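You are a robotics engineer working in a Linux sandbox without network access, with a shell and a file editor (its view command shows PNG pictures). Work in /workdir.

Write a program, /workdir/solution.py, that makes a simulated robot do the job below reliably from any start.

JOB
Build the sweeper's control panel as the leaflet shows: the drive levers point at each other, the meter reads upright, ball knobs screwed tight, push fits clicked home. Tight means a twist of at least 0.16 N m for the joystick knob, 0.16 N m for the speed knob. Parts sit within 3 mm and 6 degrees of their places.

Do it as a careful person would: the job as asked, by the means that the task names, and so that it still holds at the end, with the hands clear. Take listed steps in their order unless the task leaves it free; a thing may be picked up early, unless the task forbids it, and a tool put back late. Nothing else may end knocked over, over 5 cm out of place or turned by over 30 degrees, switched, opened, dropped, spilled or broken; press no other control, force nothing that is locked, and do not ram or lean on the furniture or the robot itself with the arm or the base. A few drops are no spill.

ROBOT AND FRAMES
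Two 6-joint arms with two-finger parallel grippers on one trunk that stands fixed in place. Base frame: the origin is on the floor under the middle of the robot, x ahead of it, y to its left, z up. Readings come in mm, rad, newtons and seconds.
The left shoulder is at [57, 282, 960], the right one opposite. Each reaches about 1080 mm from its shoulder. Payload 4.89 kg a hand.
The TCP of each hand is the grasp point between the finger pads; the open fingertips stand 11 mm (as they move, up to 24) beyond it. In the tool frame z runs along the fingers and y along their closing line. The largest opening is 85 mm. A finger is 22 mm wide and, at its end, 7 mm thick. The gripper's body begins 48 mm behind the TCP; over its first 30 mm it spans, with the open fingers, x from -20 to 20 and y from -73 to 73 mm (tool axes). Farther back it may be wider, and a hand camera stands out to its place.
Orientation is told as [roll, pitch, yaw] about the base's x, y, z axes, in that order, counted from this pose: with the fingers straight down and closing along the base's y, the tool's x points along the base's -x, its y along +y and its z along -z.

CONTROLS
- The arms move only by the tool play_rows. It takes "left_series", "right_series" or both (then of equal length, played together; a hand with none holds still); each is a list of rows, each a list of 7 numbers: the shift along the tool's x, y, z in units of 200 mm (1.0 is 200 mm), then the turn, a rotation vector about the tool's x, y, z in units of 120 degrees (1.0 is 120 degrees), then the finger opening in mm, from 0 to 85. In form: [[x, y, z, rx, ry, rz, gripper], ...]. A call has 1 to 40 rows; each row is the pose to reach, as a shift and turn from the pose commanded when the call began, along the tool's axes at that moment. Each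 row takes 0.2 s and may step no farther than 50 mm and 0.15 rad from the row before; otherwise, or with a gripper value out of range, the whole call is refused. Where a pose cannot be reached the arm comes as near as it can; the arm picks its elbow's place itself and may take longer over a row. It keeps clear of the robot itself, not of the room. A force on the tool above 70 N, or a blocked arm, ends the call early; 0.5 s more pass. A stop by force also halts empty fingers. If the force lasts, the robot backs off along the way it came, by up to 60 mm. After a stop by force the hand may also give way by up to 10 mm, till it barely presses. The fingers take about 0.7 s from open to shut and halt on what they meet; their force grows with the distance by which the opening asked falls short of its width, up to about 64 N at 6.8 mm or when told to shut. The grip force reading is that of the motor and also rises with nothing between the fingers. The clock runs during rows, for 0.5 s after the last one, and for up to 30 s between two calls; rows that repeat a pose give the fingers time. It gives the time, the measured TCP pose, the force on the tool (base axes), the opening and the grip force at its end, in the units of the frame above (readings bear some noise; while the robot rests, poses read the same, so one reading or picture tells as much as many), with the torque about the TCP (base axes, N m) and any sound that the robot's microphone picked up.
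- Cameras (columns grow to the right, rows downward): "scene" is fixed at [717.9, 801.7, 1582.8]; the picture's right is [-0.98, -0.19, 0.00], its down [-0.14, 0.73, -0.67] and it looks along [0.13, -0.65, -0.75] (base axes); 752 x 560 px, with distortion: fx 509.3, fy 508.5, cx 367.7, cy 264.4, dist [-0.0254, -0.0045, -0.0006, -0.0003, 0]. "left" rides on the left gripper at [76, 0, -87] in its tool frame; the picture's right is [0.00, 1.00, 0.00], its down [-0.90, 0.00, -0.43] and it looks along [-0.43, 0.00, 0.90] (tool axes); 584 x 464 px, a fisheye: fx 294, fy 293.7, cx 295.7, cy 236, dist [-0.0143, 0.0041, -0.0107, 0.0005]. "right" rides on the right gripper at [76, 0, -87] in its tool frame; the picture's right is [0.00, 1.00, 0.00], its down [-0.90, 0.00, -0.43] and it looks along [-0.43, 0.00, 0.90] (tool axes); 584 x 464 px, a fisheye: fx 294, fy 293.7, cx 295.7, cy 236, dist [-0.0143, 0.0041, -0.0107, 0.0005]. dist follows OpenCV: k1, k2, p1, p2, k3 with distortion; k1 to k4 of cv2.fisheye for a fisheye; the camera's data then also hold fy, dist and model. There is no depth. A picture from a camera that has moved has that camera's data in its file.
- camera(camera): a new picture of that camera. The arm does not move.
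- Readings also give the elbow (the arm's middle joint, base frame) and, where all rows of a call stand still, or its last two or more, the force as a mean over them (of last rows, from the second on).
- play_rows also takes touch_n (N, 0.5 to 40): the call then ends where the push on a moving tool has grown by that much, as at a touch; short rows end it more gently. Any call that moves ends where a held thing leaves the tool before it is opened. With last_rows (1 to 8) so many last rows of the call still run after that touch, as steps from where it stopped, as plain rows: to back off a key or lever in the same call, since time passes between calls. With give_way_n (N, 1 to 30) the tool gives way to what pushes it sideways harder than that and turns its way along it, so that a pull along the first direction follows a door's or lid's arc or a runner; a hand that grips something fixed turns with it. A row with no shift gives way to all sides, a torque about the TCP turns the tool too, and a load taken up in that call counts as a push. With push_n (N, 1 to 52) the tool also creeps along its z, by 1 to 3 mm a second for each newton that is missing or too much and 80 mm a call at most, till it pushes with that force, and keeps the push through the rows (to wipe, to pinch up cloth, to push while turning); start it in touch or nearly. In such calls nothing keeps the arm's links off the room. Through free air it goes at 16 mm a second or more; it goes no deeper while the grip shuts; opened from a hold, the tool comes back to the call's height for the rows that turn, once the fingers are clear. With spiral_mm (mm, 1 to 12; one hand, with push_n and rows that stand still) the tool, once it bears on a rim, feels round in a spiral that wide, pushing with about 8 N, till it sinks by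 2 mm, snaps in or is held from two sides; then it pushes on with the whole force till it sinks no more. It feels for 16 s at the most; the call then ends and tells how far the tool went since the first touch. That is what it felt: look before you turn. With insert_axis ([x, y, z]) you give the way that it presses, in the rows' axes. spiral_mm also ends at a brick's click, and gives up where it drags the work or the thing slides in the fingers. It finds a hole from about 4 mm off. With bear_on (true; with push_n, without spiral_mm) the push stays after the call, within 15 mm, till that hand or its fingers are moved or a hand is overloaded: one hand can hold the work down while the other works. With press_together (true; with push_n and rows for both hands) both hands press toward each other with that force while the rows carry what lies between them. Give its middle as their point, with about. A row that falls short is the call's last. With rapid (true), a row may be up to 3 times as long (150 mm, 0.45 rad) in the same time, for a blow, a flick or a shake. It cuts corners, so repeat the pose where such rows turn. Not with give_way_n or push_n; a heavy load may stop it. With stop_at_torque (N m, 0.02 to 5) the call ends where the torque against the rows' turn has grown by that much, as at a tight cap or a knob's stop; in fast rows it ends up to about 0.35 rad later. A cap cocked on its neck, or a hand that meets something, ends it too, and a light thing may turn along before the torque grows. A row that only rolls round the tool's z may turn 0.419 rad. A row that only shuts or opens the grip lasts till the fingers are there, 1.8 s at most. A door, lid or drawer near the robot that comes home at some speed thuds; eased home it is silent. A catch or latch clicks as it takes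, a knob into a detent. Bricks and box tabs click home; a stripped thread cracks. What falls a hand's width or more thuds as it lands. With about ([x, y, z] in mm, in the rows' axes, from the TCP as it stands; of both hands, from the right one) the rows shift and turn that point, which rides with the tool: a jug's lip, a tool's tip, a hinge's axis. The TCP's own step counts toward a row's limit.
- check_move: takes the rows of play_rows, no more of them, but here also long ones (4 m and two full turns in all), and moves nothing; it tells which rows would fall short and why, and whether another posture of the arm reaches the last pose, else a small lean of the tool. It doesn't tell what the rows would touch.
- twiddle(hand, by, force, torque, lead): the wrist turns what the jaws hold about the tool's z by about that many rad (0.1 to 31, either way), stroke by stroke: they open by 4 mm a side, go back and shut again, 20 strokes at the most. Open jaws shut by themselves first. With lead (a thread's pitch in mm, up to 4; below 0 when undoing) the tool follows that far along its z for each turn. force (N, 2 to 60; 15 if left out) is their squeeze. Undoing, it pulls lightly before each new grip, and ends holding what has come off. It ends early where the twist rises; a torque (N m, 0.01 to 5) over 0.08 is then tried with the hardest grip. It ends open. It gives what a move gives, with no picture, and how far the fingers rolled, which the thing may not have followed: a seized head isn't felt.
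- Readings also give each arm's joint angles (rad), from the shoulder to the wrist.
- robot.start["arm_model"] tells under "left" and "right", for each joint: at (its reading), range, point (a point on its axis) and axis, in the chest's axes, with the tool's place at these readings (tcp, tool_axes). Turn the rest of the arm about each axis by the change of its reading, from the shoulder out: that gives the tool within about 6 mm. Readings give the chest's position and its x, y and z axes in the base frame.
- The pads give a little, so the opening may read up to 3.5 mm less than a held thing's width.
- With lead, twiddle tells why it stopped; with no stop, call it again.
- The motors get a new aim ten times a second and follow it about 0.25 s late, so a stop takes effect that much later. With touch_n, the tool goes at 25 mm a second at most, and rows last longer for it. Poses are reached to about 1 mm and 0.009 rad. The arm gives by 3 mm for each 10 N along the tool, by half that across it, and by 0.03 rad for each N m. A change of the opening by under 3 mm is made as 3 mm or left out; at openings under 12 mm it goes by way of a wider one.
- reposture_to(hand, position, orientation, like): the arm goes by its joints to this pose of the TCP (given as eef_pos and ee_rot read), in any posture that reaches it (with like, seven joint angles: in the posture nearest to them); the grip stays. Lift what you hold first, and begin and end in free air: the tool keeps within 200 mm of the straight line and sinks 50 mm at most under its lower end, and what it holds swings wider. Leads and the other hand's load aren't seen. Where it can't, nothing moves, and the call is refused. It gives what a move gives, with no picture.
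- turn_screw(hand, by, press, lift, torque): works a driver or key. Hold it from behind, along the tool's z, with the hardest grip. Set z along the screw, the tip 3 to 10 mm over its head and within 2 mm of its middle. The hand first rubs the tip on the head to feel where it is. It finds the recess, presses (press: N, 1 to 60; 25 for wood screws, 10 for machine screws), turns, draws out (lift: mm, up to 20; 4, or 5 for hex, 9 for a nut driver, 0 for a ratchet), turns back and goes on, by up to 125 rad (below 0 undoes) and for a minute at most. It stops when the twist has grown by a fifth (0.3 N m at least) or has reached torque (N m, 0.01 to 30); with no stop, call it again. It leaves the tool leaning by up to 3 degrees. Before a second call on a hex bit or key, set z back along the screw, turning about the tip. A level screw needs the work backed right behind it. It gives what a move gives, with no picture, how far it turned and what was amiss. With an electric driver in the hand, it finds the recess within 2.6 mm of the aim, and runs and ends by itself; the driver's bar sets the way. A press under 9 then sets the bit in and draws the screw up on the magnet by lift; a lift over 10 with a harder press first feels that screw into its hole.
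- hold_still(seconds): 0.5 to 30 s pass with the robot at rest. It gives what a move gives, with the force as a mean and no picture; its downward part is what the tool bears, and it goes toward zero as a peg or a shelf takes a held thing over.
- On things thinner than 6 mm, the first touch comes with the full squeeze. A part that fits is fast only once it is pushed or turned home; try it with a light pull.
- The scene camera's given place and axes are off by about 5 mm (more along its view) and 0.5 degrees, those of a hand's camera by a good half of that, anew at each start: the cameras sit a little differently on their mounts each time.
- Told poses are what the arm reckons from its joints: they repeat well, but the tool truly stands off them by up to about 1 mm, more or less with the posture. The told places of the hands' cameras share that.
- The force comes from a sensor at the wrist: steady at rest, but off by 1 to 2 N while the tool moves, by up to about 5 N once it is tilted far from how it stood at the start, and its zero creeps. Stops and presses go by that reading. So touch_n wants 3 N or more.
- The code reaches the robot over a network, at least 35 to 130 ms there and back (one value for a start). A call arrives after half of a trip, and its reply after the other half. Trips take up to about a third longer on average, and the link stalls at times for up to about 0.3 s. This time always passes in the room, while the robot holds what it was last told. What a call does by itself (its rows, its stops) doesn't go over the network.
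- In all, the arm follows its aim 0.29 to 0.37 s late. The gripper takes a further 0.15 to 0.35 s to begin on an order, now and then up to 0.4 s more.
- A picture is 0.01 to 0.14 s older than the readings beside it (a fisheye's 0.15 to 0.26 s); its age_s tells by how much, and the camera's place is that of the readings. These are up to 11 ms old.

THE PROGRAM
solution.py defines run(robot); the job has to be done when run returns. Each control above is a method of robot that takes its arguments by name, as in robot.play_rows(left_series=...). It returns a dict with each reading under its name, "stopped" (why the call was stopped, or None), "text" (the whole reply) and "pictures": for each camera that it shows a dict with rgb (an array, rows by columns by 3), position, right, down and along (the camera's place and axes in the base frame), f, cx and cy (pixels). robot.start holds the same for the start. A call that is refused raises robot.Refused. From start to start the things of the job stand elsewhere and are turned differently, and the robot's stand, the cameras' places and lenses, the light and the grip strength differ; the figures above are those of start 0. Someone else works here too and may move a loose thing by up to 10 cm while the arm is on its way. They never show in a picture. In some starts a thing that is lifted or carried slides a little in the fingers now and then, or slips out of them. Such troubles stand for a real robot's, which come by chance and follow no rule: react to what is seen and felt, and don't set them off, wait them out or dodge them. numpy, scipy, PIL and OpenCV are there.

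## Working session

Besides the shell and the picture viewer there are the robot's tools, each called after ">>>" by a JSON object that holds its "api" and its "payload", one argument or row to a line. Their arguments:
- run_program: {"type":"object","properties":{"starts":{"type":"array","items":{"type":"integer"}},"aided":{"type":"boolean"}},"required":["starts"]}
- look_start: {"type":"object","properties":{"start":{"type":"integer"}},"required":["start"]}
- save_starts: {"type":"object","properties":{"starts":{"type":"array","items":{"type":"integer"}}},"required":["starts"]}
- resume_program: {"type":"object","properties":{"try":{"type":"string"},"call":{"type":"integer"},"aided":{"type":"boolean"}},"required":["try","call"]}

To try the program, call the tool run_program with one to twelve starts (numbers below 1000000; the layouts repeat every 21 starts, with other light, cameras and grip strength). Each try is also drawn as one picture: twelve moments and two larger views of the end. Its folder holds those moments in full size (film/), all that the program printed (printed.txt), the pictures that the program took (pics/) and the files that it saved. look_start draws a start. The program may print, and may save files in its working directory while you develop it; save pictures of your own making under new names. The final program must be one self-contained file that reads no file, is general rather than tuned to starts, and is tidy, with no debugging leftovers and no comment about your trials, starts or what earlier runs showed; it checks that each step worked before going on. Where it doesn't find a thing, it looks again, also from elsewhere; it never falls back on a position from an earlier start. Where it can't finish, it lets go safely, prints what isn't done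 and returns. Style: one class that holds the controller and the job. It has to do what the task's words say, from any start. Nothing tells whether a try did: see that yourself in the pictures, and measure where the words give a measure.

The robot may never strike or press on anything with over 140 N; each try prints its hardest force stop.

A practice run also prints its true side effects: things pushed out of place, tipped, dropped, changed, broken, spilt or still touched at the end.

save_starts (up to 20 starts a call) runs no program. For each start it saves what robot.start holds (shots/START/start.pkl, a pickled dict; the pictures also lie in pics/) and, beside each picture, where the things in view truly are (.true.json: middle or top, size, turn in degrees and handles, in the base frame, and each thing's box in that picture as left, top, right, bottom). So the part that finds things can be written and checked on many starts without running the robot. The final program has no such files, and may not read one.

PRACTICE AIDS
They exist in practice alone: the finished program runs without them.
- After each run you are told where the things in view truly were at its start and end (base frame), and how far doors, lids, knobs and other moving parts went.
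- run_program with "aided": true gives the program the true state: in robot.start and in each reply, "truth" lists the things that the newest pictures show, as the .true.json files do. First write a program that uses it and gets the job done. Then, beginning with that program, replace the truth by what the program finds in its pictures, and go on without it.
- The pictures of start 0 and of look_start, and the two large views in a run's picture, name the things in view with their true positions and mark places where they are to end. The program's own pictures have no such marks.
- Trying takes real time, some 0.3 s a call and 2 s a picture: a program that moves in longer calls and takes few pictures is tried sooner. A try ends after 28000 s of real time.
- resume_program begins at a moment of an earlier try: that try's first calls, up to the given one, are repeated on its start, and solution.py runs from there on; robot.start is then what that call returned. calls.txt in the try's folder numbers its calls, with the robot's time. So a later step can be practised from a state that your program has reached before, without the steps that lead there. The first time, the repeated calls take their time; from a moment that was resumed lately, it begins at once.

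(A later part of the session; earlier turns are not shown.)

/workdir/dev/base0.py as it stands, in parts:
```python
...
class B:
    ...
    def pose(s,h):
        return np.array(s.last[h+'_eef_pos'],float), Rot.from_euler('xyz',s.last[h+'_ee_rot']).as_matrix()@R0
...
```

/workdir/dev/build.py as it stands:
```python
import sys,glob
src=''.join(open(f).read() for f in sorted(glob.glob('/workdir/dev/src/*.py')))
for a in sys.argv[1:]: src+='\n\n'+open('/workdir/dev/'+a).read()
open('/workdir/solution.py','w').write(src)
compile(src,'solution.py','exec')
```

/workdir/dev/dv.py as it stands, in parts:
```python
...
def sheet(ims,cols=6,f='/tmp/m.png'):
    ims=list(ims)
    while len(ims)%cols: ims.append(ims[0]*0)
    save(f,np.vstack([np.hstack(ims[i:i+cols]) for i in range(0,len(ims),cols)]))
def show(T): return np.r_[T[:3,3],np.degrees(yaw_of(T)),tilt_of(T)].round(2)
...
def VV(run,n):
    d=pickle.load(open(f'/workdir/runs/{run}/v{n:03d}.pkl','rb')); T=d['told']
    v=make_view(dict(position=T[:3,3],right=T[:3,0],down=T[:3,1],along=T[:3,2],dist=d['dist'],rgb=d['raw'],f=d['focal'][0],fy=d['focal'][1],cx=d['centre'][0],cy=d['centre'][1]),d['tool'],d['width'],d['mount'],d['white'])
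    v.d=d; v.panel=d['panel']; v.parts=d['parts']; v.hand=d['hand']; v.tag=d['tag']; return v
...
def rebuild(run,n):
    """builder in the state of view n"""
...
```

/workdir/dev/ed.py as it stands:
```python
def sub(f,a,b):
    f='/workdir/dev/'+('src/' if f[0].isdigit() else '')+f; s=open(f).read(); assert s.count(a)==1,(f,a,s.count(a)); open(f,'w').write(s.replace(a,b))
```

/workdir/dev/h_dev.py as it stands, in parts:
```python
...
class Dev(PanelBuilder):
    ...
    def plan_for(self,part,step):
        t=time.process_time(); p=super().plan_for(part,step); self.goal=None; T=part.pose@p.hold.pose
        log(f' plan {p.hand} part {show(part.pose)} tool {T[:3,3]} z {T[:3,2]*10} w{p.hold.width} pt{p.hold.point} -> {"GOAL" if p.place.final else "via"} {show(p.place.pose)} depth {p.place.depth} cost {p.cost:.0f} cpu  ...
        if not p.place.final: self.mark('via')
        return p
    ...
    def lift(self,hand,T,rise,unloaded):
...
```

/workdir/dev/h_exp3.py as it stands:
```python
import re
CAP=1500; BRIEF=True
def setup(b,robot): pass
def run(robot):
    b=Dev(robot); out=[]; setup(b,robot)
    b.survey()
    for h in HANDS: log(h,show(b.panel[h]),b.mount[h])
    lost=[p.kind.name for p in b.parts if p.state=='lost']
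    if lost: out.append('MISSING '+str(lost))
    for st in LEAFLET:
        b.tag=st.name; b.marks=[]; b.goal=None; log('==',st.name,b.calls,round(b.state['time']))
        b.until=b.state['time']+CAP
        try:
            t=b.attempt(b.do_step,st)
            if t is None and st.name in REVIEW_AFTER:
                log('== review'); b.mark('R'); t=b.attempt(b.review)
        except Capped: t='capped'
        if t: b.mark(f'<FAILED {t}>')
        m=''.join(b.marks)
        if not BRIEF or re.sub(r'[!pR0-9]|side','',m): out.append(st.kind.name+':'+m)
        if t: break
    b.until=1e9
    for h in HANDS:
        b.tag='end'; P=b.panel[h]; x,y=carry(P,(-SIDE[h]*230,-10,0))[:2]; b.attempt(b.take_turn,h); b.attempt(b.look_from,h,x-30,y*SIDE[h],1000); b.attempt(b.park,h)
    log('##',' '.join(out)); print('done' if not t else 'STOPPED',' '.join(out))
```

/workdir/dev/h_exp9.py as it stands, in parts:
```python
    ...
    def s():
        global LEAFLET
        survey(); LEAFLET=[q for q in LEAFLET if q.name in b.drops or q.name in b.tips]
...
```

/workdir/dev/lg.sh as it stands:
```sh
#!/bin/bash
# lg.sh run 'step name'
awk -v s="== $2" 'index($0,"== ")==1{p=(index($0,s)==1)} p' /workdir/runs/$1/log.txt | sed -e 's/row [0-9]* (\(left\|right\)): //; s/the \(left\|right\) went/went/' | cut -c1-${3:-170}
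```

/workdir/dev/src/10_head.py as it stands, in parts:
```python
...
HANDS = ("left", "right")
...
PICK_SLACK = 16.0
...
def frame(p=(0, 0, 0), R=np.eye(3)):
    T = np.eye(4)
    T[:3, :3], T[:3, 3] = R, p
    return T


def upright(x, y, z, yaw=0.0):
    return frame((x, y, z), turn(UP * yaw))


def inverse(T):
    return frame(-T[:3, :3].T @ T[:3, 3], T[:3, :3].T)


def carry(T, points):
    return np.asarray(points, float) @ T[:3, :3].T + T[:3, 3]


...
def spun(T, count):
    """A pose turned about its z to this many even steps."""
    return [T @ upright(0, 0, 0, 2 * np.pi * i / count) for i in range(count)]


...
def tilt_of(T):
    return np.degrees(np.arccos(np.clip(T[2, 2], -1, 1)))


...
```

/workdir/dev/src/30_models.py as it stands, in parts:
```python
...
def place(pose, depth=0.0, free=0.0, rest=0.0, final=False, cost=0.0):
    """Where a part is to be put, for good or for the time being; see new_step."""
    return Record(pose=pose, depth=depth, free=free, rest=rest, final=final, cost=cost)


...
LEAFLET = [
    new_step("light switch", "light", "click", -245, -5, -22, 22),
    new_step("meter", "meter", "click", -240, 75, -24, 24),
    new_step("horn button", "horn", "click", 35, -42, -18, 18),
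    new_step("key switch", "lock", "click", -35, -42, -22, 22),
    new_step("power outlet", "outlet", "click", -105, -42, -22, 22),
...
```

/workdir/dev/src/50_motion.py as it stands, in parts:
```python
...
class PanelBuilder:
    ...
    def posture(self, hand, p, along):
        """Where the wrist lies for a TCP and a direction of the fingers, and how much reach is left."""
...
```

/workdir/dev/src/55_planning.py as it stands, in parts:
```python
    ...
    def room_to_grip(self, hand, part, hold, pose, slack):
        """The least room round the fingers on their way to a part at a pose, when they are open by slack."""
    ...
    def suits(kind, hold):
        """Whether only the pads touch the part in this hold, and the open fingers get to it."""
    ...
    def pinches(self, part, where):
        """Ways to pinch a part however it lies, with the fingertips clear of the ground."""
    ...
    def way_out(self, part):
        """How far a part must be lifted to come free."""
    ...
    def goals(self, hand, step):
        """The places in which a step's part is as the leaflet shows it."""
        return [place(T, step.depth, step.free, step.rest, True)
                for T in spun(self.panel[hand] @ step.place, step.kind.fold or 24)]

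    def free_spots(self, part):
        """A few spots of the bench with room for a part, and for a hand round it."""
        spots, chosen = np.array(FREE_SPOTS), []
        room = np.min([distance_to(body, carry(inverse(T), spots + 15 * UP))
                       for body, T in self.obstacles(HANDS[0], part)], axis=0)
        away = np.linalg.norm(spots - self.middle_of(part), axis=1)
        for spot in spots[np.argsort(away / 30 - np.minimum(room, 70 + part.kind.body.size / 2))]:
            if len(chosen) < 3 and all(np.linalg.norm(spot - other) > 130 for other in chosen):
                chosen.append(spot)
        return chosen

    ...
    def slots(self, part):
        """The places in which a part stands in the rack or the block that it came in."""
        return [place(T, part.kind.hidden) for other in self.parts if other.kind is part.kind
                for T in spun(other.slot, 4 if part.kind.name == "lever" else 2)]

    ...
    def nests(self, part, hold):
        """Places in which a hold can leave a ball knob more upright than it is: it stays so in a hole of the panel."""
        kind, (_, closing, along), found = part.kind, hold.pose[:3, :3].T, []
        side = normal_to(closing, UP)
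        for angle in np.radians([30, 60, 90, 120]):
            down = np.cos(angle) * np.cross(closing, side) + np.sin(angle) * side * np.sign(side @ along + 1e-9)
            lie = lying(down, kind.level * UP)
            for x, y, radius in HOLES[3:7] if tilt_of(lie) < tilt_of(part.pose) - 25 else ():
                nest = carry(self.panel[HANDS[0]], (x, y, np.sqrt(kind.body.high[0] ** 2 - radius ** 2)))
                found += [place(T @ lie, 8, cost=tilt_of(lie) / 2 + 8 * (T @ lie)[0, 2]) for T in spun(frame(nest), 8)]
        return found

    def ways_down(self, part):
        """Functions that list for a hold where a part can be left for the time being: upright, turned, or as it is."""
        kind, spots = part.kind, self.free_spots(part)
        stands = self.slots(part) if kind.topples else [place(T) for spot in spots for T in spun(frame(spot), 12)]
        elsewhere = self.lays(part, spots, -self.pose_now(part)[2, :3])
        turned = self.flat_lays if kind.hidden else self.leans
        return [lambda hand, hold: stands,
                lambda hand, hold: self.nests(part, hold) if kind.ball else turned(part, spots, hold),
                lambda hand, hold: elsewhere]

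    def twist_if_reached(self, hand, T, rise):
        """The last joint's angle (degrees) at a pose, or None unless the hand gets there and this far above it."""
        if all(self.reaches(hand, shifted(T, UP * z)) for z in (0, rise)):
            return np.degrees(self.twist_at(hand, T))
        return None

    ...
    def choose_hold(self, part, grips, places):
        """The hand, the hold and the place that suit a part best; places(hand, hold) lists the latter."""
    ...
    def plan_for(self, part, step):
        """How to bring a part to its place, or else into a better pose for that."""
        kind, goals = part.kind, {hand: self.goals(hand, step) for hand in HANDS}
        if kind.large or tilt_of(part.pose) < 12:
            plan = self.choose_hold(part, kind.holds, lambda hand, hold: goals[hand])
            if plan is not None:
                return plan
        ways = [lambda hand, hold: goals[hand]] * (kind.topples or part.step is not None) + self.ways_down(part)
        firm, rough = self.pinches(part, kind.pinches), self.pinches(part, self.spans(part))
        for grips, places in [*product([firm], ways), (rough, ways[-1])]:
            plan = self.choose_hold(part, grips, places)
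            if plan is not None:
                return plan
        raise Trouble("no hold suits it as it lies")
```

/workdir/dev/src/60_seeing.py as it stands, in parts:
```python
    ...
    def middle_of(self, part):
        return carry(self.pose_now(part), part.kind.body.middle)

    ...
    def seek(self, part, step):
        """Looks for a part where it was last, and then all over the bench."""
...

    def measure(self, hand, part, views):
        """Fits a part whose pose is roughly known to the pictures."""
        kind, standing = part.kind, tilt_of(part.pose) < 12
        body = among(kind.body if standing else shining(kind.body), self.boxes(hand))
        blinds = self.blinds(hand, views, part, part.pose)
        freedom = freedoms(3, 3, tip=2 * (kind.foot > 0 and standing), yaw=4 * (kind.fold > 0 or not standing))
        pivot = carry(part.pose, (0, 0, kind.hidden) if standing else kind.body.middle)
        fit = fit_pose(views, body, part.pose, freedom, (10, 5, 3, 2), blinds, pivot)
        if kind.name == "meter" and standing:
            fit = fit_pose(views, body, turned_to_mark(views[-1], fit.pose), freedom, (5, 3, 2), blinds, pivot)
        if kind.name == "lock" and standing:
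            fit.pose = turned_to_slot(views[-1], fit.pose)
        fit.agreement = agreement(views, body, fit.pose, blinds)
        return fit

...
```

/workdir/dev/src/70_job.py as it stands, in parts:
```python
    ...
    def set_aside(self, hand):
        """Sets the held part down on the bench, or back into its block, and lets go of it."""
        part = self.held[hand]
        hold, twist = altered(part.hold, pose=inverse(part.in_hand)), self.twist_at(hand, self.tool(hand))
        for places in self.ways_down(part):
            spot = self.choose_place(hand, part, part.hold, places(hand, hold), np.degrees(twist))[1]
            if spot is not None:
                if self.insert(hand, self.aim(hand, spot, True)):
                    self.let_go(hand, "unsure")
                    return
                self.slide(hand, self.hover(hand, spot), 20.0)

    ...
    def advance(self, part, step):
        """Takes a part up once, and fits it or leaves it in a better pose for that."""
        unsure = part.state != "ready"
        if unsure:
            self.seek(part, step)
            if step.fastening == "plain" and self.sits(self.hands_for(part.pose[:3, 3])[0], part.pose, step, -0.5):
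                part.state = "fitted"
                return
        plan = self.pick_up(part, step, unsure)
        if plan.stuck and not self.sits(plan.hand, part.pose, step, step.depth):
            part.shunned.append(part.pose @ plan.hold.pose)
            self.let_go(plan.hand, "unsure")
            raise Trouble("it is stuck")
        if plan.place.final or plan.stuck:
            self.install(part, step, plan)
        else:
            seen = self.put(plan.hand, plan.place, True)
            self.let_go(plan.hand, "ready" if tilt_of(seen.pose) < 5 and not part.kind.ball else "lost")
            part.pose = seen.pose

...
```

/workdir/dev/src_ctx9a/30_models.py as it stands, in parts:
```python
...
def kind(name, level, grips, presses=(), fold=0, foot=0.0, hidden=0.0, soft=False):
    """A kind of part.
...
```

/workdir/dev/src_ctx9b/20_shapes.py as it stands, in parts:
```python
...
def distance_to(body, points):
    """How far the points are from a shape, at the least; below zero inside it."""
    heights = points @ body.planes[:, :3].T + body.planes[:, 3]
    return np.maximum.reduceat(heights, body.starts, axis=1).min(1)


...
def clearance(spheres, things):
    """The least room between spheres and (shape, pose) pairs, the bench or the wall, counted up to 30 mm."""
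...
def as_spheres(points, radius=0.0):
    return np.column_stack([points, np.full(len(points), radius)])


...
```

```bash
cd /workdir; dev/lg.sh 028_start24 'hand rest' 200 | head -6; echo; dev/lg.sh 028_start30 'hand rest' 200 | head -50; grep -h " lift" runs/028_*/log.txt
```

```text
== hand rest 293 1166
 TROUBLE advance Trouble('no hold suits it as it lies')
 seek 295
 rack False [890.1 561.4 750 -88.3 0 ]
 lying v[95, 96, 97] at [1012.1 494.4 790 ] reach 222: [1011.5 493.4 755.8 -88.4 0.7] mid [1012.1 493.4 810.5] merit 0.76 s 0.76 n261 cpu 35
 found [1011.5 493.4 755.8 -88.4 0.7]

== hand rest 315 1221
 plan left part [1013.9 477.5 756 -96.8 0 ] tool [1005.3 416.4 826.5] z [1.7 6.2 -7.7] w18 pt(52, 0, 58) -> via [680 320 750 180 0] depth 0.0 cost 40 cpu 1.4
 measure v101 d=[-1.8 0.6 0 0.4 -0.7 -0.2] n124 s 0.58 a 0.66 
 TROUBLE advance Trouble('it slipped out of the fingers')
 seek 325
 lying v[102, 103, 104] at [1001.4 480.6 790 ] reach 222: [1225.7 661.8 789.9 85.6 63.6] mid [1183.5 686.7 814.3] merit 0.29 s 0.42 n101 cpu 34
 lying v[105, 106, 107] at [1183.5 686.7 814.3] reach 77: [1267 676.5 820.4 -12 84.7] mid [1258.3 622.8 825.5] merit 0.13 s 0.35 n168 cpu 34
 lying v[108, 109, 110] at [940 520 775] reach 222: [960.2 548.6 825.6 -12.8 70.7] mid [942.4 500.2 843.7] merit 0.24 s 0.33 n162 cpu 32
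 lying v[111, 112, 113] at [942.4 500.2 843.7] reach 77: [880 505.4 790 -97.3 0.1] mid [880 505.5 844.7] merit 0.47 s 0.48 n156 cpu 29
 lying v[114, 115, 116] at [1050 620 775] reach 222: [1017.3 419.8 778.6 -122.2 31.5] mid [993.6 435.8 825.2] merit 0.40 s 0.43 n128 cpu 31
 lying v[117, 118, 119] at [993.6 435.8 825.2] reach 77: [961.7 479.2 792.5 83.9 16.3] mid [946.3 479.4 845 ] merit 0.32 s 0.37 n122 cpu 36
 lying v[120, 121, 122] at [940 260 775] reach 222: [1018.1 478.7 747.3 -107 4.9] mid [1013.7 480.4 801.7] merit 0.32 s 0.42 n82 cpu 28
 lying v[123, 124, 125] at [1013.7 480.4 801.7] reach 77: [1025.7 482.5 757.5 -92.5 15.4] mid [1011.6 479.4 810.2] merit 0.35 s 0.39 n213 cpu 33
 lying v[126, 127, 128] at [710 520 775] reach 222: [872.5 729.2 811.8 95.5 80.1] mid [916.9 698.8 821.2] merit 0.27 s 0.42 n68 cpu 30
 lying v[129, 130, 131] at [916.9 698.8 821.2] reach 77: [1002.6 665.7 806 -64.5 58.9] mid [967.7 696.9 834.3] merit 0.09 s 0.14 n280 cpu 30
 lying v[132, 133, 134] at [710 260 775] reach 222: [613 496.4 769.6 -0.9 23 ] mid [599.6 479.8 819.9] merit 0.13 s 0.26 n68 cpu 29
 lying v[135, 136, 137] at [940 0 775] reach 222: [1155 84.6 792.8 10.2 95.4] mid [1162.7 30.7 787.6] merit 0.35 s 0.46 n107 cpu 31
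 lying v[138, 139, 140] at [1162.7 30.7 787.6] reach 77: [1191.4 89.3 773.4 -22 81.4] mid [1176 37.5 781.6] merit 0.32 s 0.42 n165 cpu 36
 lying v[141, 142, 143] at [710 0 775] reach 222: [619.8 180.4 791.9 -120.6 33.1] mid [606.3 153.8 837.7] merit 0.26 s 0.31 n137 cpu 34
 lying v[144, 145, 146] at [606.3 153.8 837.7] reach 77: [630.9 225.4 792.3 11.4 45.2] mid [599.4 202.7 830.8] merit 0.09 s 0.14 n272 cpu 31
 lying v[147, 148, 149] at [940 -260 775] reach 222: [713.5 -183.4 790 -140.5 0 ] mid [713.5 -183.4 844.7] merit 0.32 s 0.39 n67 cpu 39
 lying v[150, 151, 152] at [713.5 -183.4 844.7] reach 77: [625.2 -158.2 800.3 -38.4 70.1] mid [639.1 -108.7 818.9] merit 0.14 s 0.22 n241 cpu 31
 lying v[153, 154, 155] at [710 -260 775] reach 222: [847 -184.6 884.5 -41.8 121.8] mid [893.4 -186.5 855.7] merit 0.17 s 0.23 n113 cpu 29
 lying v[156, 157, 158] at [893.4 -186.5 855.7] reach 77: [889.2 -214.7 796.5 40.5 24.4] mid [872.2 -199.9 846.2] merit 0.09 s 0.13 n198 cpu 29
 lying v[159, 160, 161] at [1130 -420 775] reach 222: [1323.6 -672.6 783.8 -31.6 101.5] mid [1348 -624.9 772.9] merit 0.41 s 0.49 n119 cpu 33
 lying v[159, 160, 161] at [1348 -624.9 772.9] reach 77: [1323.6 -672.5 783.6 -31.6 101.4] mid [1348.1 -624.8 772.8] merit 0.42 s 0.50 n121 cpu 35
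 lying v[162, 163, 164] at [940 -520 775] reach 222: [712.6 -336.2 812.5 -93.6 18.4] mid [720 -320.6 864.4] merit 0.14 s 0.44 n38 cpu 41
 lying v[165, 166, 167] at [710 -520 775] reach 222: [646.2 -346 789.8 157.5 38.4] mid [614.9 -332.8 832.7] merit 0.24 s 0.35 n115 cpu 36
 lying v[168, 169, 170] at [614.9 -332.8 832.7] reach 77: [612.5 -359.3 811.9 0.1 114.9] mid [604.7 -408.3 788.9] merit 0.11 s 0.17 n170 cpu 32
 found [880 505.4 790 -97.3 0.1]
 plan left part [880 505.4 790 -97.3 0.1] tool [873.9 506.4 895.8] z [7 -0.9 -7.1] w18 pt(0, 0, 99.7) -> GOAL [752.4 -218.8 762 -86.6 0 ] depth 28 cost 35 cpu 1.2
 measure v171 d=[-2.6 -2 0 2.5 0.6 0.3] n88 s 0.40 a 0.77 
 [479 2268s] play touch=8 [869.3 506 900.9] F [0.5 1 0.5] w 33.5 g 0.1 touch
 TROUBLE advance Trouble('the fingers met something on their way to it')
 seek 481
 lying v[172, 173, 174] at [880 505.5 790 ] reach 222: [939.6 501.3 790 -97.4 1.6] mid [941 501 844.7] merit 0.52 s 0.51 n149 cpu 30
 lying v[175, 176, 177] at [941 501 844.7] reach 77: [1024.2 482.1 755.5 -92.9 13 ] mid [1012.1 480.2 808.8] merit 0.40 s 0.46 n173 cpu 31
 lying v[178, 179, 180] at [940 520 775] reach 222: [1024.2 481.3 755.9 -91.1 12.1] mid [1012.8 480.2 809.4] merit 0.31 s 0.34 n137 cpu 35
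 lying v[181, 182, 183] at [1012.8 480.2 809.4] reach 77: [1024.3 474.8 757.4 -98.5 13.9] mid [1012.1 479.7 810.5] merit 0.37 s 0.40 n205 cpu 39
 lying v[184, 185, 186] at [710 520 775] reach 222: [884.4 686.1 842.3 153.2 117.2] mid [933 685.6 817.3] merit 0.25 s 0.38 n69 cpu 36
 lying v[187, 188, 189] at [933 685.6 817.3] reach 77: [858.6 660.3 855.7 -111.1 93.7] mid [875.3 608.4 852.1] merit 0.11 s 0.24 n159 cpu 34
 lying v[190, 191, 192] at [1050 620 775] reach 222: [923 499.6 798.2 62.8 57.4] mid [967.7 488.4 827.7] merit 0.40 s 0.43 n176 cpu 33
 lying v[193, 194, 195] at [967.7 488.4 827.7] reach 77: [1020.5 479.9 748.6 -95.7 8.1] mid [1012.8 479.7 802.7] merit 0.34 s 0.39 n165 cpu 34
 lying v[196, 197, 198] at [940 260 775] reach 222: [1056.2 473.5 799.5 -159.4 10.2] mid [1047.1 477 853.2] merit 0.35 s 0.46 n99 cpu 28
 lying v[199, 200, 201] at [1047.1 477 853.2] reach 77: [1024.6 481 755.8 -92.5 13.1] mid [1012.4 479.3 809 ] merit 0.36 s 0.40 n212 cpu 27
 lying v[202, 203, 204] at [710 260 775] reach 222: [937.9 412.5 790 -167.9 0.1] mid [937.9 412.5 844.7] merit 0.19 s 0.46 n35 cpu 28
 lying v[205, 206, 207] at [937.9 412.5 844.7] reach 77: [882.5 496.3 790 -97.4 0.6] mid [883.1 496.2 844.7] merit 0.43 s 0.48 n121 cpu 29
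 lying v[208, 209, 210] at [940 0 775] reach 222: [1155.3 85.1 790.9 10.6 94.2] mid [1163.8 31.2 786.9] merit 0.34 s 0.44 n94 cpu 36
 lying v[211, 212, 213] at [1163.8 31.2 786.9] reach 77: [1181.8 90.3 780 -20.6 82.7] mid [1167 38.2 787 ] merit 0.33 s 0.43 n157 cpu 30
 lying v[214, 215, 216] at [710 0 775] reach 222: [629.9 176.6 791.2 -119.4 37 ] mid [604.3 156 834.9] merit 0.26 s 0.33 n132 cpu 35
 lift tilt 2.0 weight 2.3 free True
 lift tilt 0.2 weight 3.4 free True
 lift tilt 2.2 weight 1.6 free True
 lift tilt 0.8 weight 2.0 free True
 lift tilt 0.7 weight 2.1 free True
```

```bash
cd /workdir; dev/lg.sh 028_start21 'speed knob' 150 | sed -n 13,40p; cd dev; export OMP_NUM_THREADS=1; python - <<'E'
from dv import *
ims=[cv2.resize(VV('028_start21',n).raw,(438,348)) for n in (17,18,19,20,21,22)]
sheet(ims,3)
E
```

```text
 lying v[35, 36, 37] at [710 0 775] reach 175: [595 156.3 777.1 109.7 180 ] mid [595 156.3 763.6] merit 0.07 s 0.13 n60 cpu 7
 lying v[38, 39, 40] at [710 -520 775] reach 175: [865.5 -526.3 757.1 -95.6 45.6] mid [867.5 -535.8 766.6] merit 0.69 s 0.83 n49 cpu 7
 lying v[41, 42, 43, 44] at [867.5 -535.8 766.6] reach 30: [867.5 -534.9 777.4 0.7 180 ] mid [867.5 -534.9 763.8] merit 0.69 s 0.74 n122 cpu 12
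 found [859.3 -542.4 770.6 -73.6 117 ]
 TROUBLE advance Trouble('no hold suits it as it lies')
 seek 104
 lying v[45, 46, 47] at [867.5 -534.9 763.8] reach 175: [687.2 -707.7 777.1 -80 180 ] mid [687.2 -707.7 763.6] merit 0.12 s 0.11 n48 cpu 8
 lying v[48, 49, 50] at [940 -520 775] reach 175: [843 -700.7 777.1 -50 180 ] mid [843 -700.7 763.6] merit 0.10 s 0.10 n48 cpu 7
 lying v[51, 52, 53] at [710 -520 775] reach 175: [867.8 -535.7 777.1 -149.6 180 ] mid [867.8 -535.7 763.6] merit 0.68 s 0.81 n46 cpu 7
 lying v[54, 55, 56, 57] at [867.8 -535.7 763.6] reach 30: [867.6 -534.8 777.4 0.1 180 ] mid [867.6 -534.8 763.8] merit 0.65 s 0.71 n125 cpu 11
 found [859.4 -542.4 770.6 -73.6 117 ]
 TROUBLE advance Trouble('no hold suits it as it lies')
 seek 134
 lying v[58, 59, 60] at [867.6 -534.8 763.8] reach 175: [737.8 -708 777.1 -70.2 180 ] mid [737.8 -708 763.6] merit 0.14 s 0.12 n55 cpu 10
 lying v[61, 62, 63] at [940 -520 775] reach 175: [842.5 -701.3 777.1 -50 180 ] mid [842.5 -701.3 763.6] merit 0.10 s 0.11 n48 cpu 8
 lying v[64, 65, 66] at [710 -520 775] reach 175: [867.6 -536 777.1 130 180 ] mid [867.6 -536 763.6] merit 0.74 s 0.85 n47 cpu 8
 lying v[67, 68, 69, 70] at [867.6 -536 763.6] reach 30: [867.7 -534.7 777.4 1.2 180 ] mid [867.7 -534.7 763.9] merit 0.61 s 0.67 n127 cpu 11
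 found [859.5 -542.3 770.6 -73.6 117 ]
 TROUBLE advance Trouble('no hold suits it as it lies')
 seek 164
 lying v[71, 72, 73] at [867.7 -534.7 763.9] reach 175: [737.7 -708.1 777.1 -70.2 180 ] mid [737.7 -708.1 763.6] merit 0.21 s 0.17 n53 cpu 8
 lying v[74, 75, 76, 77] at [737.7 -708.1 763.6] reach 30: [745.3 -710.5 772.9 -171.6 118.9] mid [744.5 -698.6 766.4] merit 0.01 s 0.03 n224 cpu 11
 lying v[78, 79, 80] at [940 -520 775] reach 175: [842.2 -701.3 777.1 -50 180 ] mid [842.2 -701.3 763.6] merit 0.11 s 0.11 n49 cpu 10
 lying v[81, 82, 83] at [710 -520 775] reach 175: [867.8 -535.9 777.1 -149.6 180 ] mid [867.8 -535.9 763.6] merit 0.72 s 0.81 n48 cpu 9
 lying v[84, 85, 86, 87] at [867.8 -535.9 763.6] reach 30: [867.5 -535 777.4 -0 180 ] mid [867.5 -535 763.9] merit 0.65 s 0.70 n123 cpu 9
 found [859.3 -542.6 770.6 -73.6 117 ]
 TROUBLE advance Trouble('no hold suits it as it lies')
 seek 202
```

View /tmp/m.png

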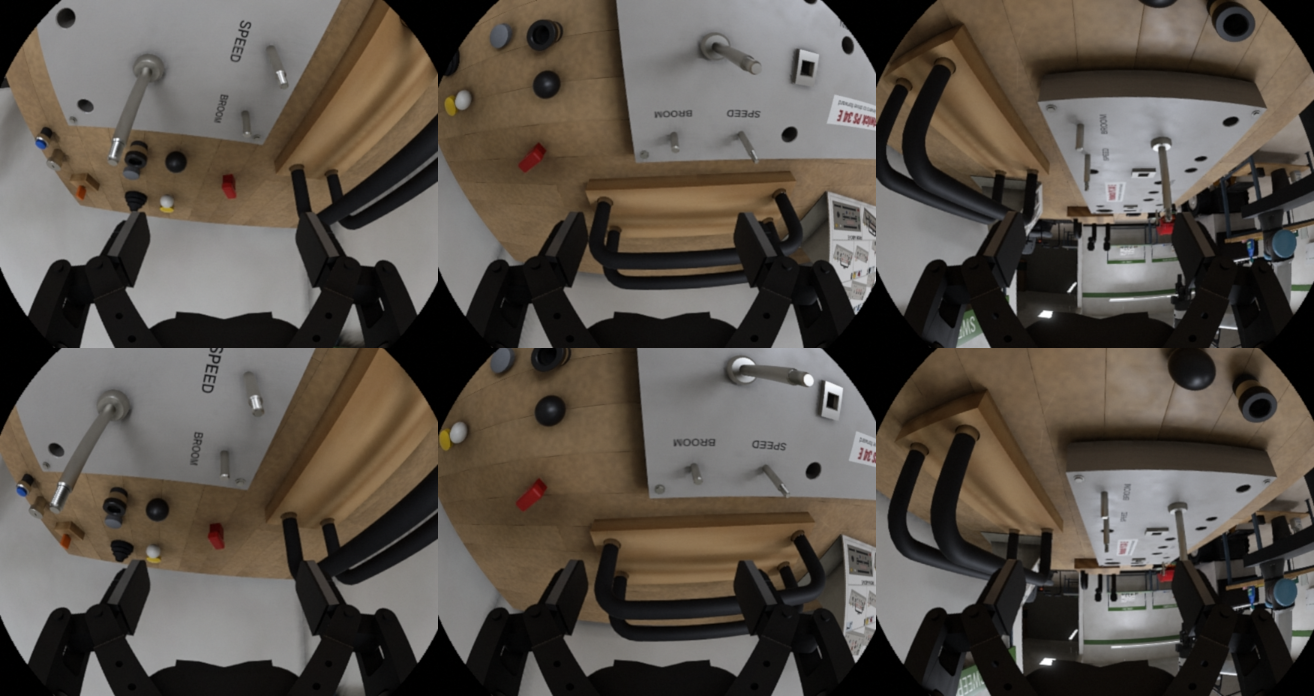

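```bash
cd /workdir/dev; export OMP_NUM_THREADS=1 OPENBLAS_NUM_THREADS=1; cat > t54.py <<'E'
from dv import *
b=rebuild('028_start21',45)
for p in b.parts:
    if p.pose[1,3]<-300: print(p.kind.name,p.state,show(p.pose))
ball_=[p for p in b.parts if p.kind.name=='speed'][0]; ball_.state='ready'
step=[s for s in LEAFLET if s.name=='speed knob'][0]
firm=b.pinches(ball_,ball_.kind.pinches); print(len(firm), b.way_out(ball_))
rs=[]
for h in firm:
    T=ball_.pose@h.pose
    if b.twist_if_reached('right',T,20) is not None:
        rs.append((b.room_to_grip('right',ball_,h,ball_.pose,PICK_SLACK),np.degrees(np.arctan2(T[1,1],T[0,1])),180-tilt_of(T),b.suits(ball_.kind,h)))
rs.sort(reverse=True); print(np.array(rs[:10]),len(rs))
t=time.time()
try: p=b.plan_for(ball_,step); print(p.hand,show(p.place.pose))
except Trouble as e: print(e)
print(time.time()-t)
E
python t54.py
```

```text
joystick ready [ 874.6  -376.25  750.    -90.      0.  ]
speed unsure [ 867.53 -534.87  777.4   180.    180.  ]
horn ready [ 645.9  -352.45  750.    -90.      0.  ]
outlet ready [ 814.37 -365.66  750.    -90.      0.  ]
boot ready [ 793.41 -563.41  750.    -90.      0.  ]
brake ready [ 975.35 -426.87  750.    -60.52    0.  ]
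broom ready [ 877.26 -522.18  750.    -90.      0.  ]
key ready [ 676.79 -513.78  754.01  -71.75    1.68]
cover ready [ 797.4  -433.06  750.    -90.      0.  ]
lock ready [ 646.67 -413.85  750.    -90.      0.  ]
624 30
[[ -0.28 150.    30.     1.  ]
 [ -0.28 -30.    30.     1.  ]
 [ -0.5  150.    30.     1.  ]
 [ -0.5  -30.    30.     1.  ]
 [ -0.64 135.    40.     1.  ]
 [ -0.64 -45.    40.     1.  ]
 [ -0.79 150.    20.     1.  ]
 [ -0.79 -30.    20.     1.  ]
 [ -0.8  135.    20.     1.  ]
 [ -0.8  -45.    20.     1.  ]] 422
no hold suits it as it lies
5.390253782272339
```

```bash
cd /workdir/dev; export OMP_NUM_THREADS=1 OPENBLAS_NUM_THREADS=1; python - <<'E'
from ed import *
sub('55_planning.py','''    def free_spots(self, part):
        """A few spots of the bench with room for a part, and for a hand round it."""''','''    def free_spots(self, part, near):
        """A few spots of the bench near a point, with room for a part and for a hand round it."""''')
sub('55_planning.py','spots - self.middle_of(part), axis=1)','spots - near, axis=1)')
sub('55_planning.py','''    def ways_down(self, part):
''','''    def ways_down(self, part, near):
''')
sub('55_planning.py','self.free_spots(part)\n','self.free_spots(part, near)\n')
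sub('70_job.py','for places in self.ways_down(part):','for places in self.ways_down(part, self.middle_of(part)):')
sub('55_planning.py','''        if kind.large or tilt_of(part.pose) < 12:
            plan = self.choose_hold(part, kind.holds, lambda hand, hold: goals[hand])
            if plan is not None:
                return plan
        ways = [lambda hand, hold: goals[hand]] * (kind.topples or part.step is not None) + self.ways_down(part)
        firm,''','''        standing, ways = tilt_of(part.pose) < 12, []
        if kind.large or standing:
            plan = self.choose_hold(part, kind.holds, lambda hand, hold: goals[hand])
            if plan is not None:
                return plan
        if kind.topples or part.step is not None:
            ways.append(lambda hand, hold: goals[hand])
        elif standing:
            ways.append(self.ways_down(part, goals[HANDS[0]][0].pose[:3, 3])[0])
        ways += self.ways_down(part, self.middle_of(part))
        firm,''')
sub('55_planning.py','''                found += [place(T @ lie, 8, cost=tilt_of(lie) / 2 + 8 * (T @ lie)[0, 2]) for T in spun(frame(nest), 8)]
''','''                cost = tilt_of(lie) / 2 + 20 * (x < 0)
                found += [place(T @ lie, 8, cost=cost + 8 * (T @ lie)[0, 2]) for T in spun(frame(nest), 8)]
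''')
sub('70_job.py','''            self.seek(part, step)
            if step.fastening''','''            self.seek(part, step)
            self.seek_jostled(part)
            if step.fastening''')
sub('60_seeing.py','''    def measure(self, hand, part, views):
''','''    def seek_jostled(self, part):
        """Looks for the loose parts in whose places a fallen part has turned up."""
        skin = as_spheres(carry(part.pose, part.kind.body.skin))
        for other in self.parts:
            if other is not part and other.state == "ready" and clearance(skin, [(other.kind.body, other.pose)]) < -2:
                self.seek(other, next(step for step in LEAFLET if step.kind is other.kind))

    def measure(self, hand, part, views):
''')
E
grep -n "def clearance" -A16 src/20_shapes.py; grep -n "ways_down\|free_spots" *.py | grep -v "^t[0-9]*.py.*#" | head
cat > t55.py <<'E'
from dv import *
b=rebuild('028_start27',69)
ball_=[p for p in b.parts if p.kind.name=='speed'][0]; ball_.state='ready'
step=[s for s in LEAFLET if s.name=='speed knob'][0]
for xy in ((740,520),(900,400),(680,600),(1000,620)):
    ball_.pose=upright(*xy,750)
    for i in range(3):
        t=time.time()
        try: p=b.plan_for(ball_,step)
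        except Trouble as e: print(xy,e); break
        print(xy,p.hand,show(p.place.pose),p.place.final,round(time.time()-t,1)); ball_.pose=p.place.pose
        if p.place.final: break
E
python t55.py
```

```text
233:def clearance(spheres, things):
234-    """The least room between spheres and (shape, pose) pairs, the bench or the wall, counted up to 30 mm."""
235-    least = min(30.0, (spheres[:, 1:3] - spheres[:, 3:] - (WALL_Y, BENCH_Z)).min())
236-    for body, T in things:
237-        local = (spheres[:, :3] - T[:3, 3]) @ T[:3, :3]
238-        outside = np.maximum(body.low - local, local - body.high).clip(0)
239-        bound = np.linalg.norm(outside, axis=1) - spheres[:, 3]
240-        near = bound < max(least, 0)
241-        if near.any():
242-            least = min(least, np.maximum(distance_to(body, local[near]) - spheres[near, 3],
243-                                          np.where(outside[near].any(1), bound[near], -np.inf)).min())
244-    return least
245-
246-
247-def as_spheres(points, radius=0.0):
248-    return np.column_stack([points, np.full(len(points), radius)])
249-
(740, 520) left [740. 360. 750.   0.   0.] False 6.6
(740, 520) left [740. 360. 750.   0.   0.] False 3.4
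(740, 520) left [740. 360. 750.   0.   0.] False 3.4
(900, 400) no hold suits it as it lies
(680, 600) left [740. 360. 750. -30.   0.] False 3.4
(680, 600) left [740. 360. 750. -30.   0.] False 3.6
(680, 600) left [740. 360. 750. -30.   0.] False 3.3
(1000, 620) left [740. 360. 750.   0.   0.] False 0.4
(1000, 620) left [740. 360. 750.   0.   0.] False 3.2
(1000, 620) left [740. 360. 750.   0.   0.] False 3.6
```

```bash
cd /workdir/dev; export OMP_NUM_THREADS=1 OPENBLAS_NUM_THREADS=1; python - <<'E'
from ed import *
sub('60_seeing.py','''        skin = as_spheres(carry(part.pose, part.kind.body.skin))
        for other in self.parts:
            if other is not part and other.state == "ready" and clearance(skin, [(other.kind.body, other.pose)]) < -2:
''','''        for other in [other for other in self.parts if other is not part and other.state == "ready"]:
            if distance_to(other.kind.body, carry(inverse(other.pose) @ part.pose, part.kind.body.skin)).min() < -2:
''')
sub('55_planning.py','''        stands = self.slots(part) if kind.topples else [place(T) for spot in spots for T in spun(frame(spot), 12)]
''','''        stands = self.slots(part) if kind.topples else [place(T, cost=np.linalg.norm(spot - near) / 8)
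                                                        for spot in spots for T in spun(frame(spot), 12)]
''')
E
grep -n "def distance_to" -A6 src/20_shapes.py
cat > t55.py <<'E'
from dv import *
for run,n in (('025_start101',48),('025_start100',40)):
  b=rebuild(run,n)
  ball_=[p for p in b.parts if p.kind.name=='speed'][0]; ball_.state='ready'
  step=[s for s in LEAFLET if s.name=='speed knob'][0]
  for xy in ((740,520),(680,600),(1000,660),(650,100)):
    ball_.pose=upright(*xy,750)
    for i in range(4):
        t=time.time()
        try: p=b.plan_for(ball_,step)
        except Trouble as e: print(xy,e); break
        print(xy,p.hand,show(p.place.pose),p.place.final,round(180-tilt_of(ball_.pose@p.hold.pose)),round(time.time()-t,1)); ball_.pose=p.place.pose
        if p.place.final: break
E
python t55.py
```

```text
183:def distance_to(body, points):
184-    """How far the points are from a shape, at the least; below zero inside it."""
185-    heights = points @ body.planes[:, :3].T + body.planes[:, 3]
186-    return np.maximum.reduceat(heights, body.starts, axis=1).min(1)
187-
188-
189-def fingertip(opening):
(740, 520) left [ 680. -400.  750.  -60.    0.] False 30 9.6
(740, 520) right [ 901.01 -155.81  830.    -43.21    0.  ] True 0 0.1
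(680, 600) left [ 680. -400.  750.  -60.    0.] False 30 8.8
(680, 600) right [ 901.01 -155.81  830.    -43.21    0.  ] True 0 0.1
(1000, 660) left [ 680. -400.  750.  -60.    0.] False 30 1.4
(1000, 660) right [ 901.01 -155.81  830.    -43.21    0.  ] True 0 0.1
(650, 100) right [ 901.01 -155.81  830.    -28.21    0.  ] True 0 1.5
(740, 520) left [ 680. -360.  750.  -60.    0.] False 20 7.5
(740, 520) right [ 875.2  -164.04  830.    -45.67    0.  ] True 0 0.1
(680, 600) left [ 680. -360.  750.  -60.    0.] False 20 8.6
(680, 600) right [ 875.2  -164.04  830.    -45.67    0.  ] True 0 0.1
(1000, 660) left [ 680. -360.  750.  -60.    0.] False 20 1.4
(1000, 660) right [ 875.2  -164.04  830.    -45.67    0.  ] True 0 0.1
(650, 100) right [ 875.2  -164.04  830.    -15.67    0.  ] True 0 0.8
```

```bash
cd /workdir/dev; export OMP_NUM_THREADS=1 OPENBLAS_NUM_THREADS=1; (timeout 500 python t38.py > /tmp/t38.out 2>&1 &) ; cat > t56.py <<'E'
from dv import *
b=rebuild('025_start104',103)
bar=[p for p in b.parts if p.kind.name=='bar' and p.state!='fitted'][0]; bar.rack='right'
plan=b.plan_for(bar,LEAFLET[-1]); T=bar.pose@plan.hold.pose
b.held['right']=bar
def slide(h,X,t): print('slide',show(X@inverse(plan.hold.pose)),X[:3,3],b.posture(h,X[:3,3],X[:3,2]).spare.round(1),t); return True
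b.slide=slide; print(show(bar.pose),T[:3,3]); print(b.lift('right',T,b.way_out(bar),0.0), b.lift('right',T,b.way_out(bar),9.0))
E
python t56.py; python build.py h_dev.py h_exp3.py; timeout 300 python mock.py 5 | tail -3; sleep 150; tail -55 /tmp/t38.out | cut -c1-150
```

```text
[1104.61 -231.27  756.66  -89.36    8.2 ] [1114.8  -231.16  879.45]
slide [1106.6  -231.25  756.51  -89.36    0.03] [1099.24 -231.33  879.5 ] 26.2 12.0
slide [1106.6  -231.25  791.51  -89.36    0.03] [1099.24 -231.33  914.5 ] 27.5 20.0
slide [1106.6  -231.25  756.51  -89.36    0.03] [1099.24 -231.33  879.5 ] 26.2 12.0
slide [1106.6  -231.25  791.51  -89.36    0.03] [1099.24 -231.33  914.5 ] 27.5 20.0
slide [1106.6  -231.25  756.51  -89.36    0.03] [1099.24 -231.33  879.5 ] 26.2 20.0
True False
done outlet:p0T!p0 bar:sidep0T!p0 bar:sidep0T!p0R
5 sim 697 cpu 50
```

```bash
sleep 60; pgrep -f t38.py; tail -60 /tmp/t38.out | cut -c1-150
```

```text
0 horn t80 stand*(r 31>50 c57)10s goal(r 0>0 c1) | 1 lock t45 stand*(l 2>45 c45) goal(l 0>0 c5) | 2 seal t0 goal(l 0>0 c8) | 3 - | 4 lever t92 slot*(l
```

```bash
tr '|' '\n' < /tmp/t38.out | cut -c1-130
```

```text
0 horn t80 stand*(r 31>50 c57)10s goal(r 0>0 c1) 
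 1 lock t45 stand*(l 2>45 c45) goal(l 0>0 c5) 
 2 seal t0 goal(l 0>0 c8) 
 3 - 
 4 lever t92 slot*(l 10>82 c19)56s goal(l 2>0 c17) 
 5 lever t43 goal(l 43>0 c25) 
 6 bar t94 lay90*(r 10>14 c33) stand*(r 20>70 c35) goal(r 0>0 c8) 
 7 horn t1 goal(r 1>0 c3) 
 8 lock t180 lay90*(r 40>50 c52)35s=81 stand*(r 30>51 c12) goal(r 0>0 c2) 
 9 outlet t82 lay30*(r 2>52 c32)=0 goal(r 0>0 c1) 
 10 speed t0 goal(r 0>0 c4) 
 11 joystick t150 lay90*(r 20>49 c52) stand*(r 60>30 c43) goal(r 0>0 c0) 
 12 lever t90 slot*(l 19>73 c10)33s goal(l 7>5 c26) 
 13 horn t79 stand*(r 30>49 c19) goal(r 0>0 c1) 
 14 lock t1 goal(r 1>0 c4) 
 15 seal t0 goal(l 0>0 c7) 
 16 seal t0 goal(l 0>0 c7) 
 17 speed t0 goal(r 0>0 c1) 
 18 brake t89 lay89*(l 0>0 c7)=90 stand*(l 30>60 c31) goal(l 0>0 c6) 
 19 bar t90 lay90*(r 30>30 c42) stand*(r 30>60 c38) goal(r 0>0 c7) 
 20 horn t0 goal(r 0>0 c1) 
 21 lock t80 stand*(r 30>50 c19) goal(r 0>0 c0) 
 22 outlet t39 stand*(l 1>39 c27) goal(l 0>0 c1) 
 23 seal t0 goal(l 0>0 c6) 
 24 speed t0 goal(r 6>6 c12) 
 25 joystick t150 lay90*(r 30>39 c56) lay39*(r 10>50 c22)16s stand*(r 0>39 c22) goal(r 0>0 c1) 
 26 broom t68 stand*(r 20>48 c33) goal(r 0>0 c1) 
 27 lever t89 lay90*(l 10>21 c17)14s goal*(r 20>70 c18) 
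 28 bar t116 lay90*(r 10>28 c25)21s stand*(r 20>70 c35) goal(r 0>0 c8) 
 29 light t1 goal(l 1>0 c3) 
 30 lock t69 stand*(l 20>49 c30) goal(l 0>0 c10) 
 31 cover t59 stand*(r 6>58 c67) goal(r 0>0 c0) 
 32 seal t0 goal(l 0>0 c9) 
 33 speed t0 goal(r 0>0 c4) 
 34 joystick t150 lay90*(r 20>42 c43) lay31*(r 10>50 c18)16s stand*(r 0>31 c45)11s goal(r 0>0 c1) 
 35 brake t61 stand*(l 10>51 c38) goal(l 0>0 c6) 
 36 bar t79 lay90*(r 11>7 c31) stand*(r 20>70 c39) goal(r 10>10 c8) 
 37 bar t104 lay90*(r 29>23 c26) stand*(r 20>70 c39) goal(r 0>0 c5) 
 38 horn t0 goal(r 0>0 c1) 
 39 lock t81 lay81*(r 10>10 c8)=81 stand*(r 40>41 c16) goal(r 0>0 c3) 
 40 seal t0 goal(l 8>8 c14) 
 41 speed t0 goal(r 6>6 c13) 
 42 joystick t156 lay90*(r 20>47 c51)11s lay30*(r 20>40 c22)16s stand*(r 10>22 c20) goal(r 0>0 c1) 
 43 bar t119 NONE 5s 
 44 light t85 stand*(l 30>55 c32) goal(l 0>0 c5) 
 45 lock t45 stand*(l 1>45 c48) goal(l 0>0 c6) 
 46 seal t0 goal(l 0>0 c8) 
 47 speed t0 goal(r 0>0 c4) 
 48 joystick t0 goal(r 0>0 c21) 
 49 lever t69 goal*(l 3>71 c10)
```

```bash
cd /workdir/dev; rm -rf src_ctx10a; cp -r src src_ctx10a; python build.py; python lint.py | grep -v shadows; python build.py h_dev.py h_exp3.py; tail -3 ../solution.py | cut -c1-100
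```

```text
unused ['run', '__init__']
fields []
[] 2248
    for h in HANDS:
        b.tag='end'; P=b.panel[h]; x,y=carry(P,(-SIDE[h]*230,-10,0))[:2]; b.attempt(b.take_turn,h); 
    log('##',' '.join(out)); print('done' if not t else 'STOPPED',' '.join(out))
```

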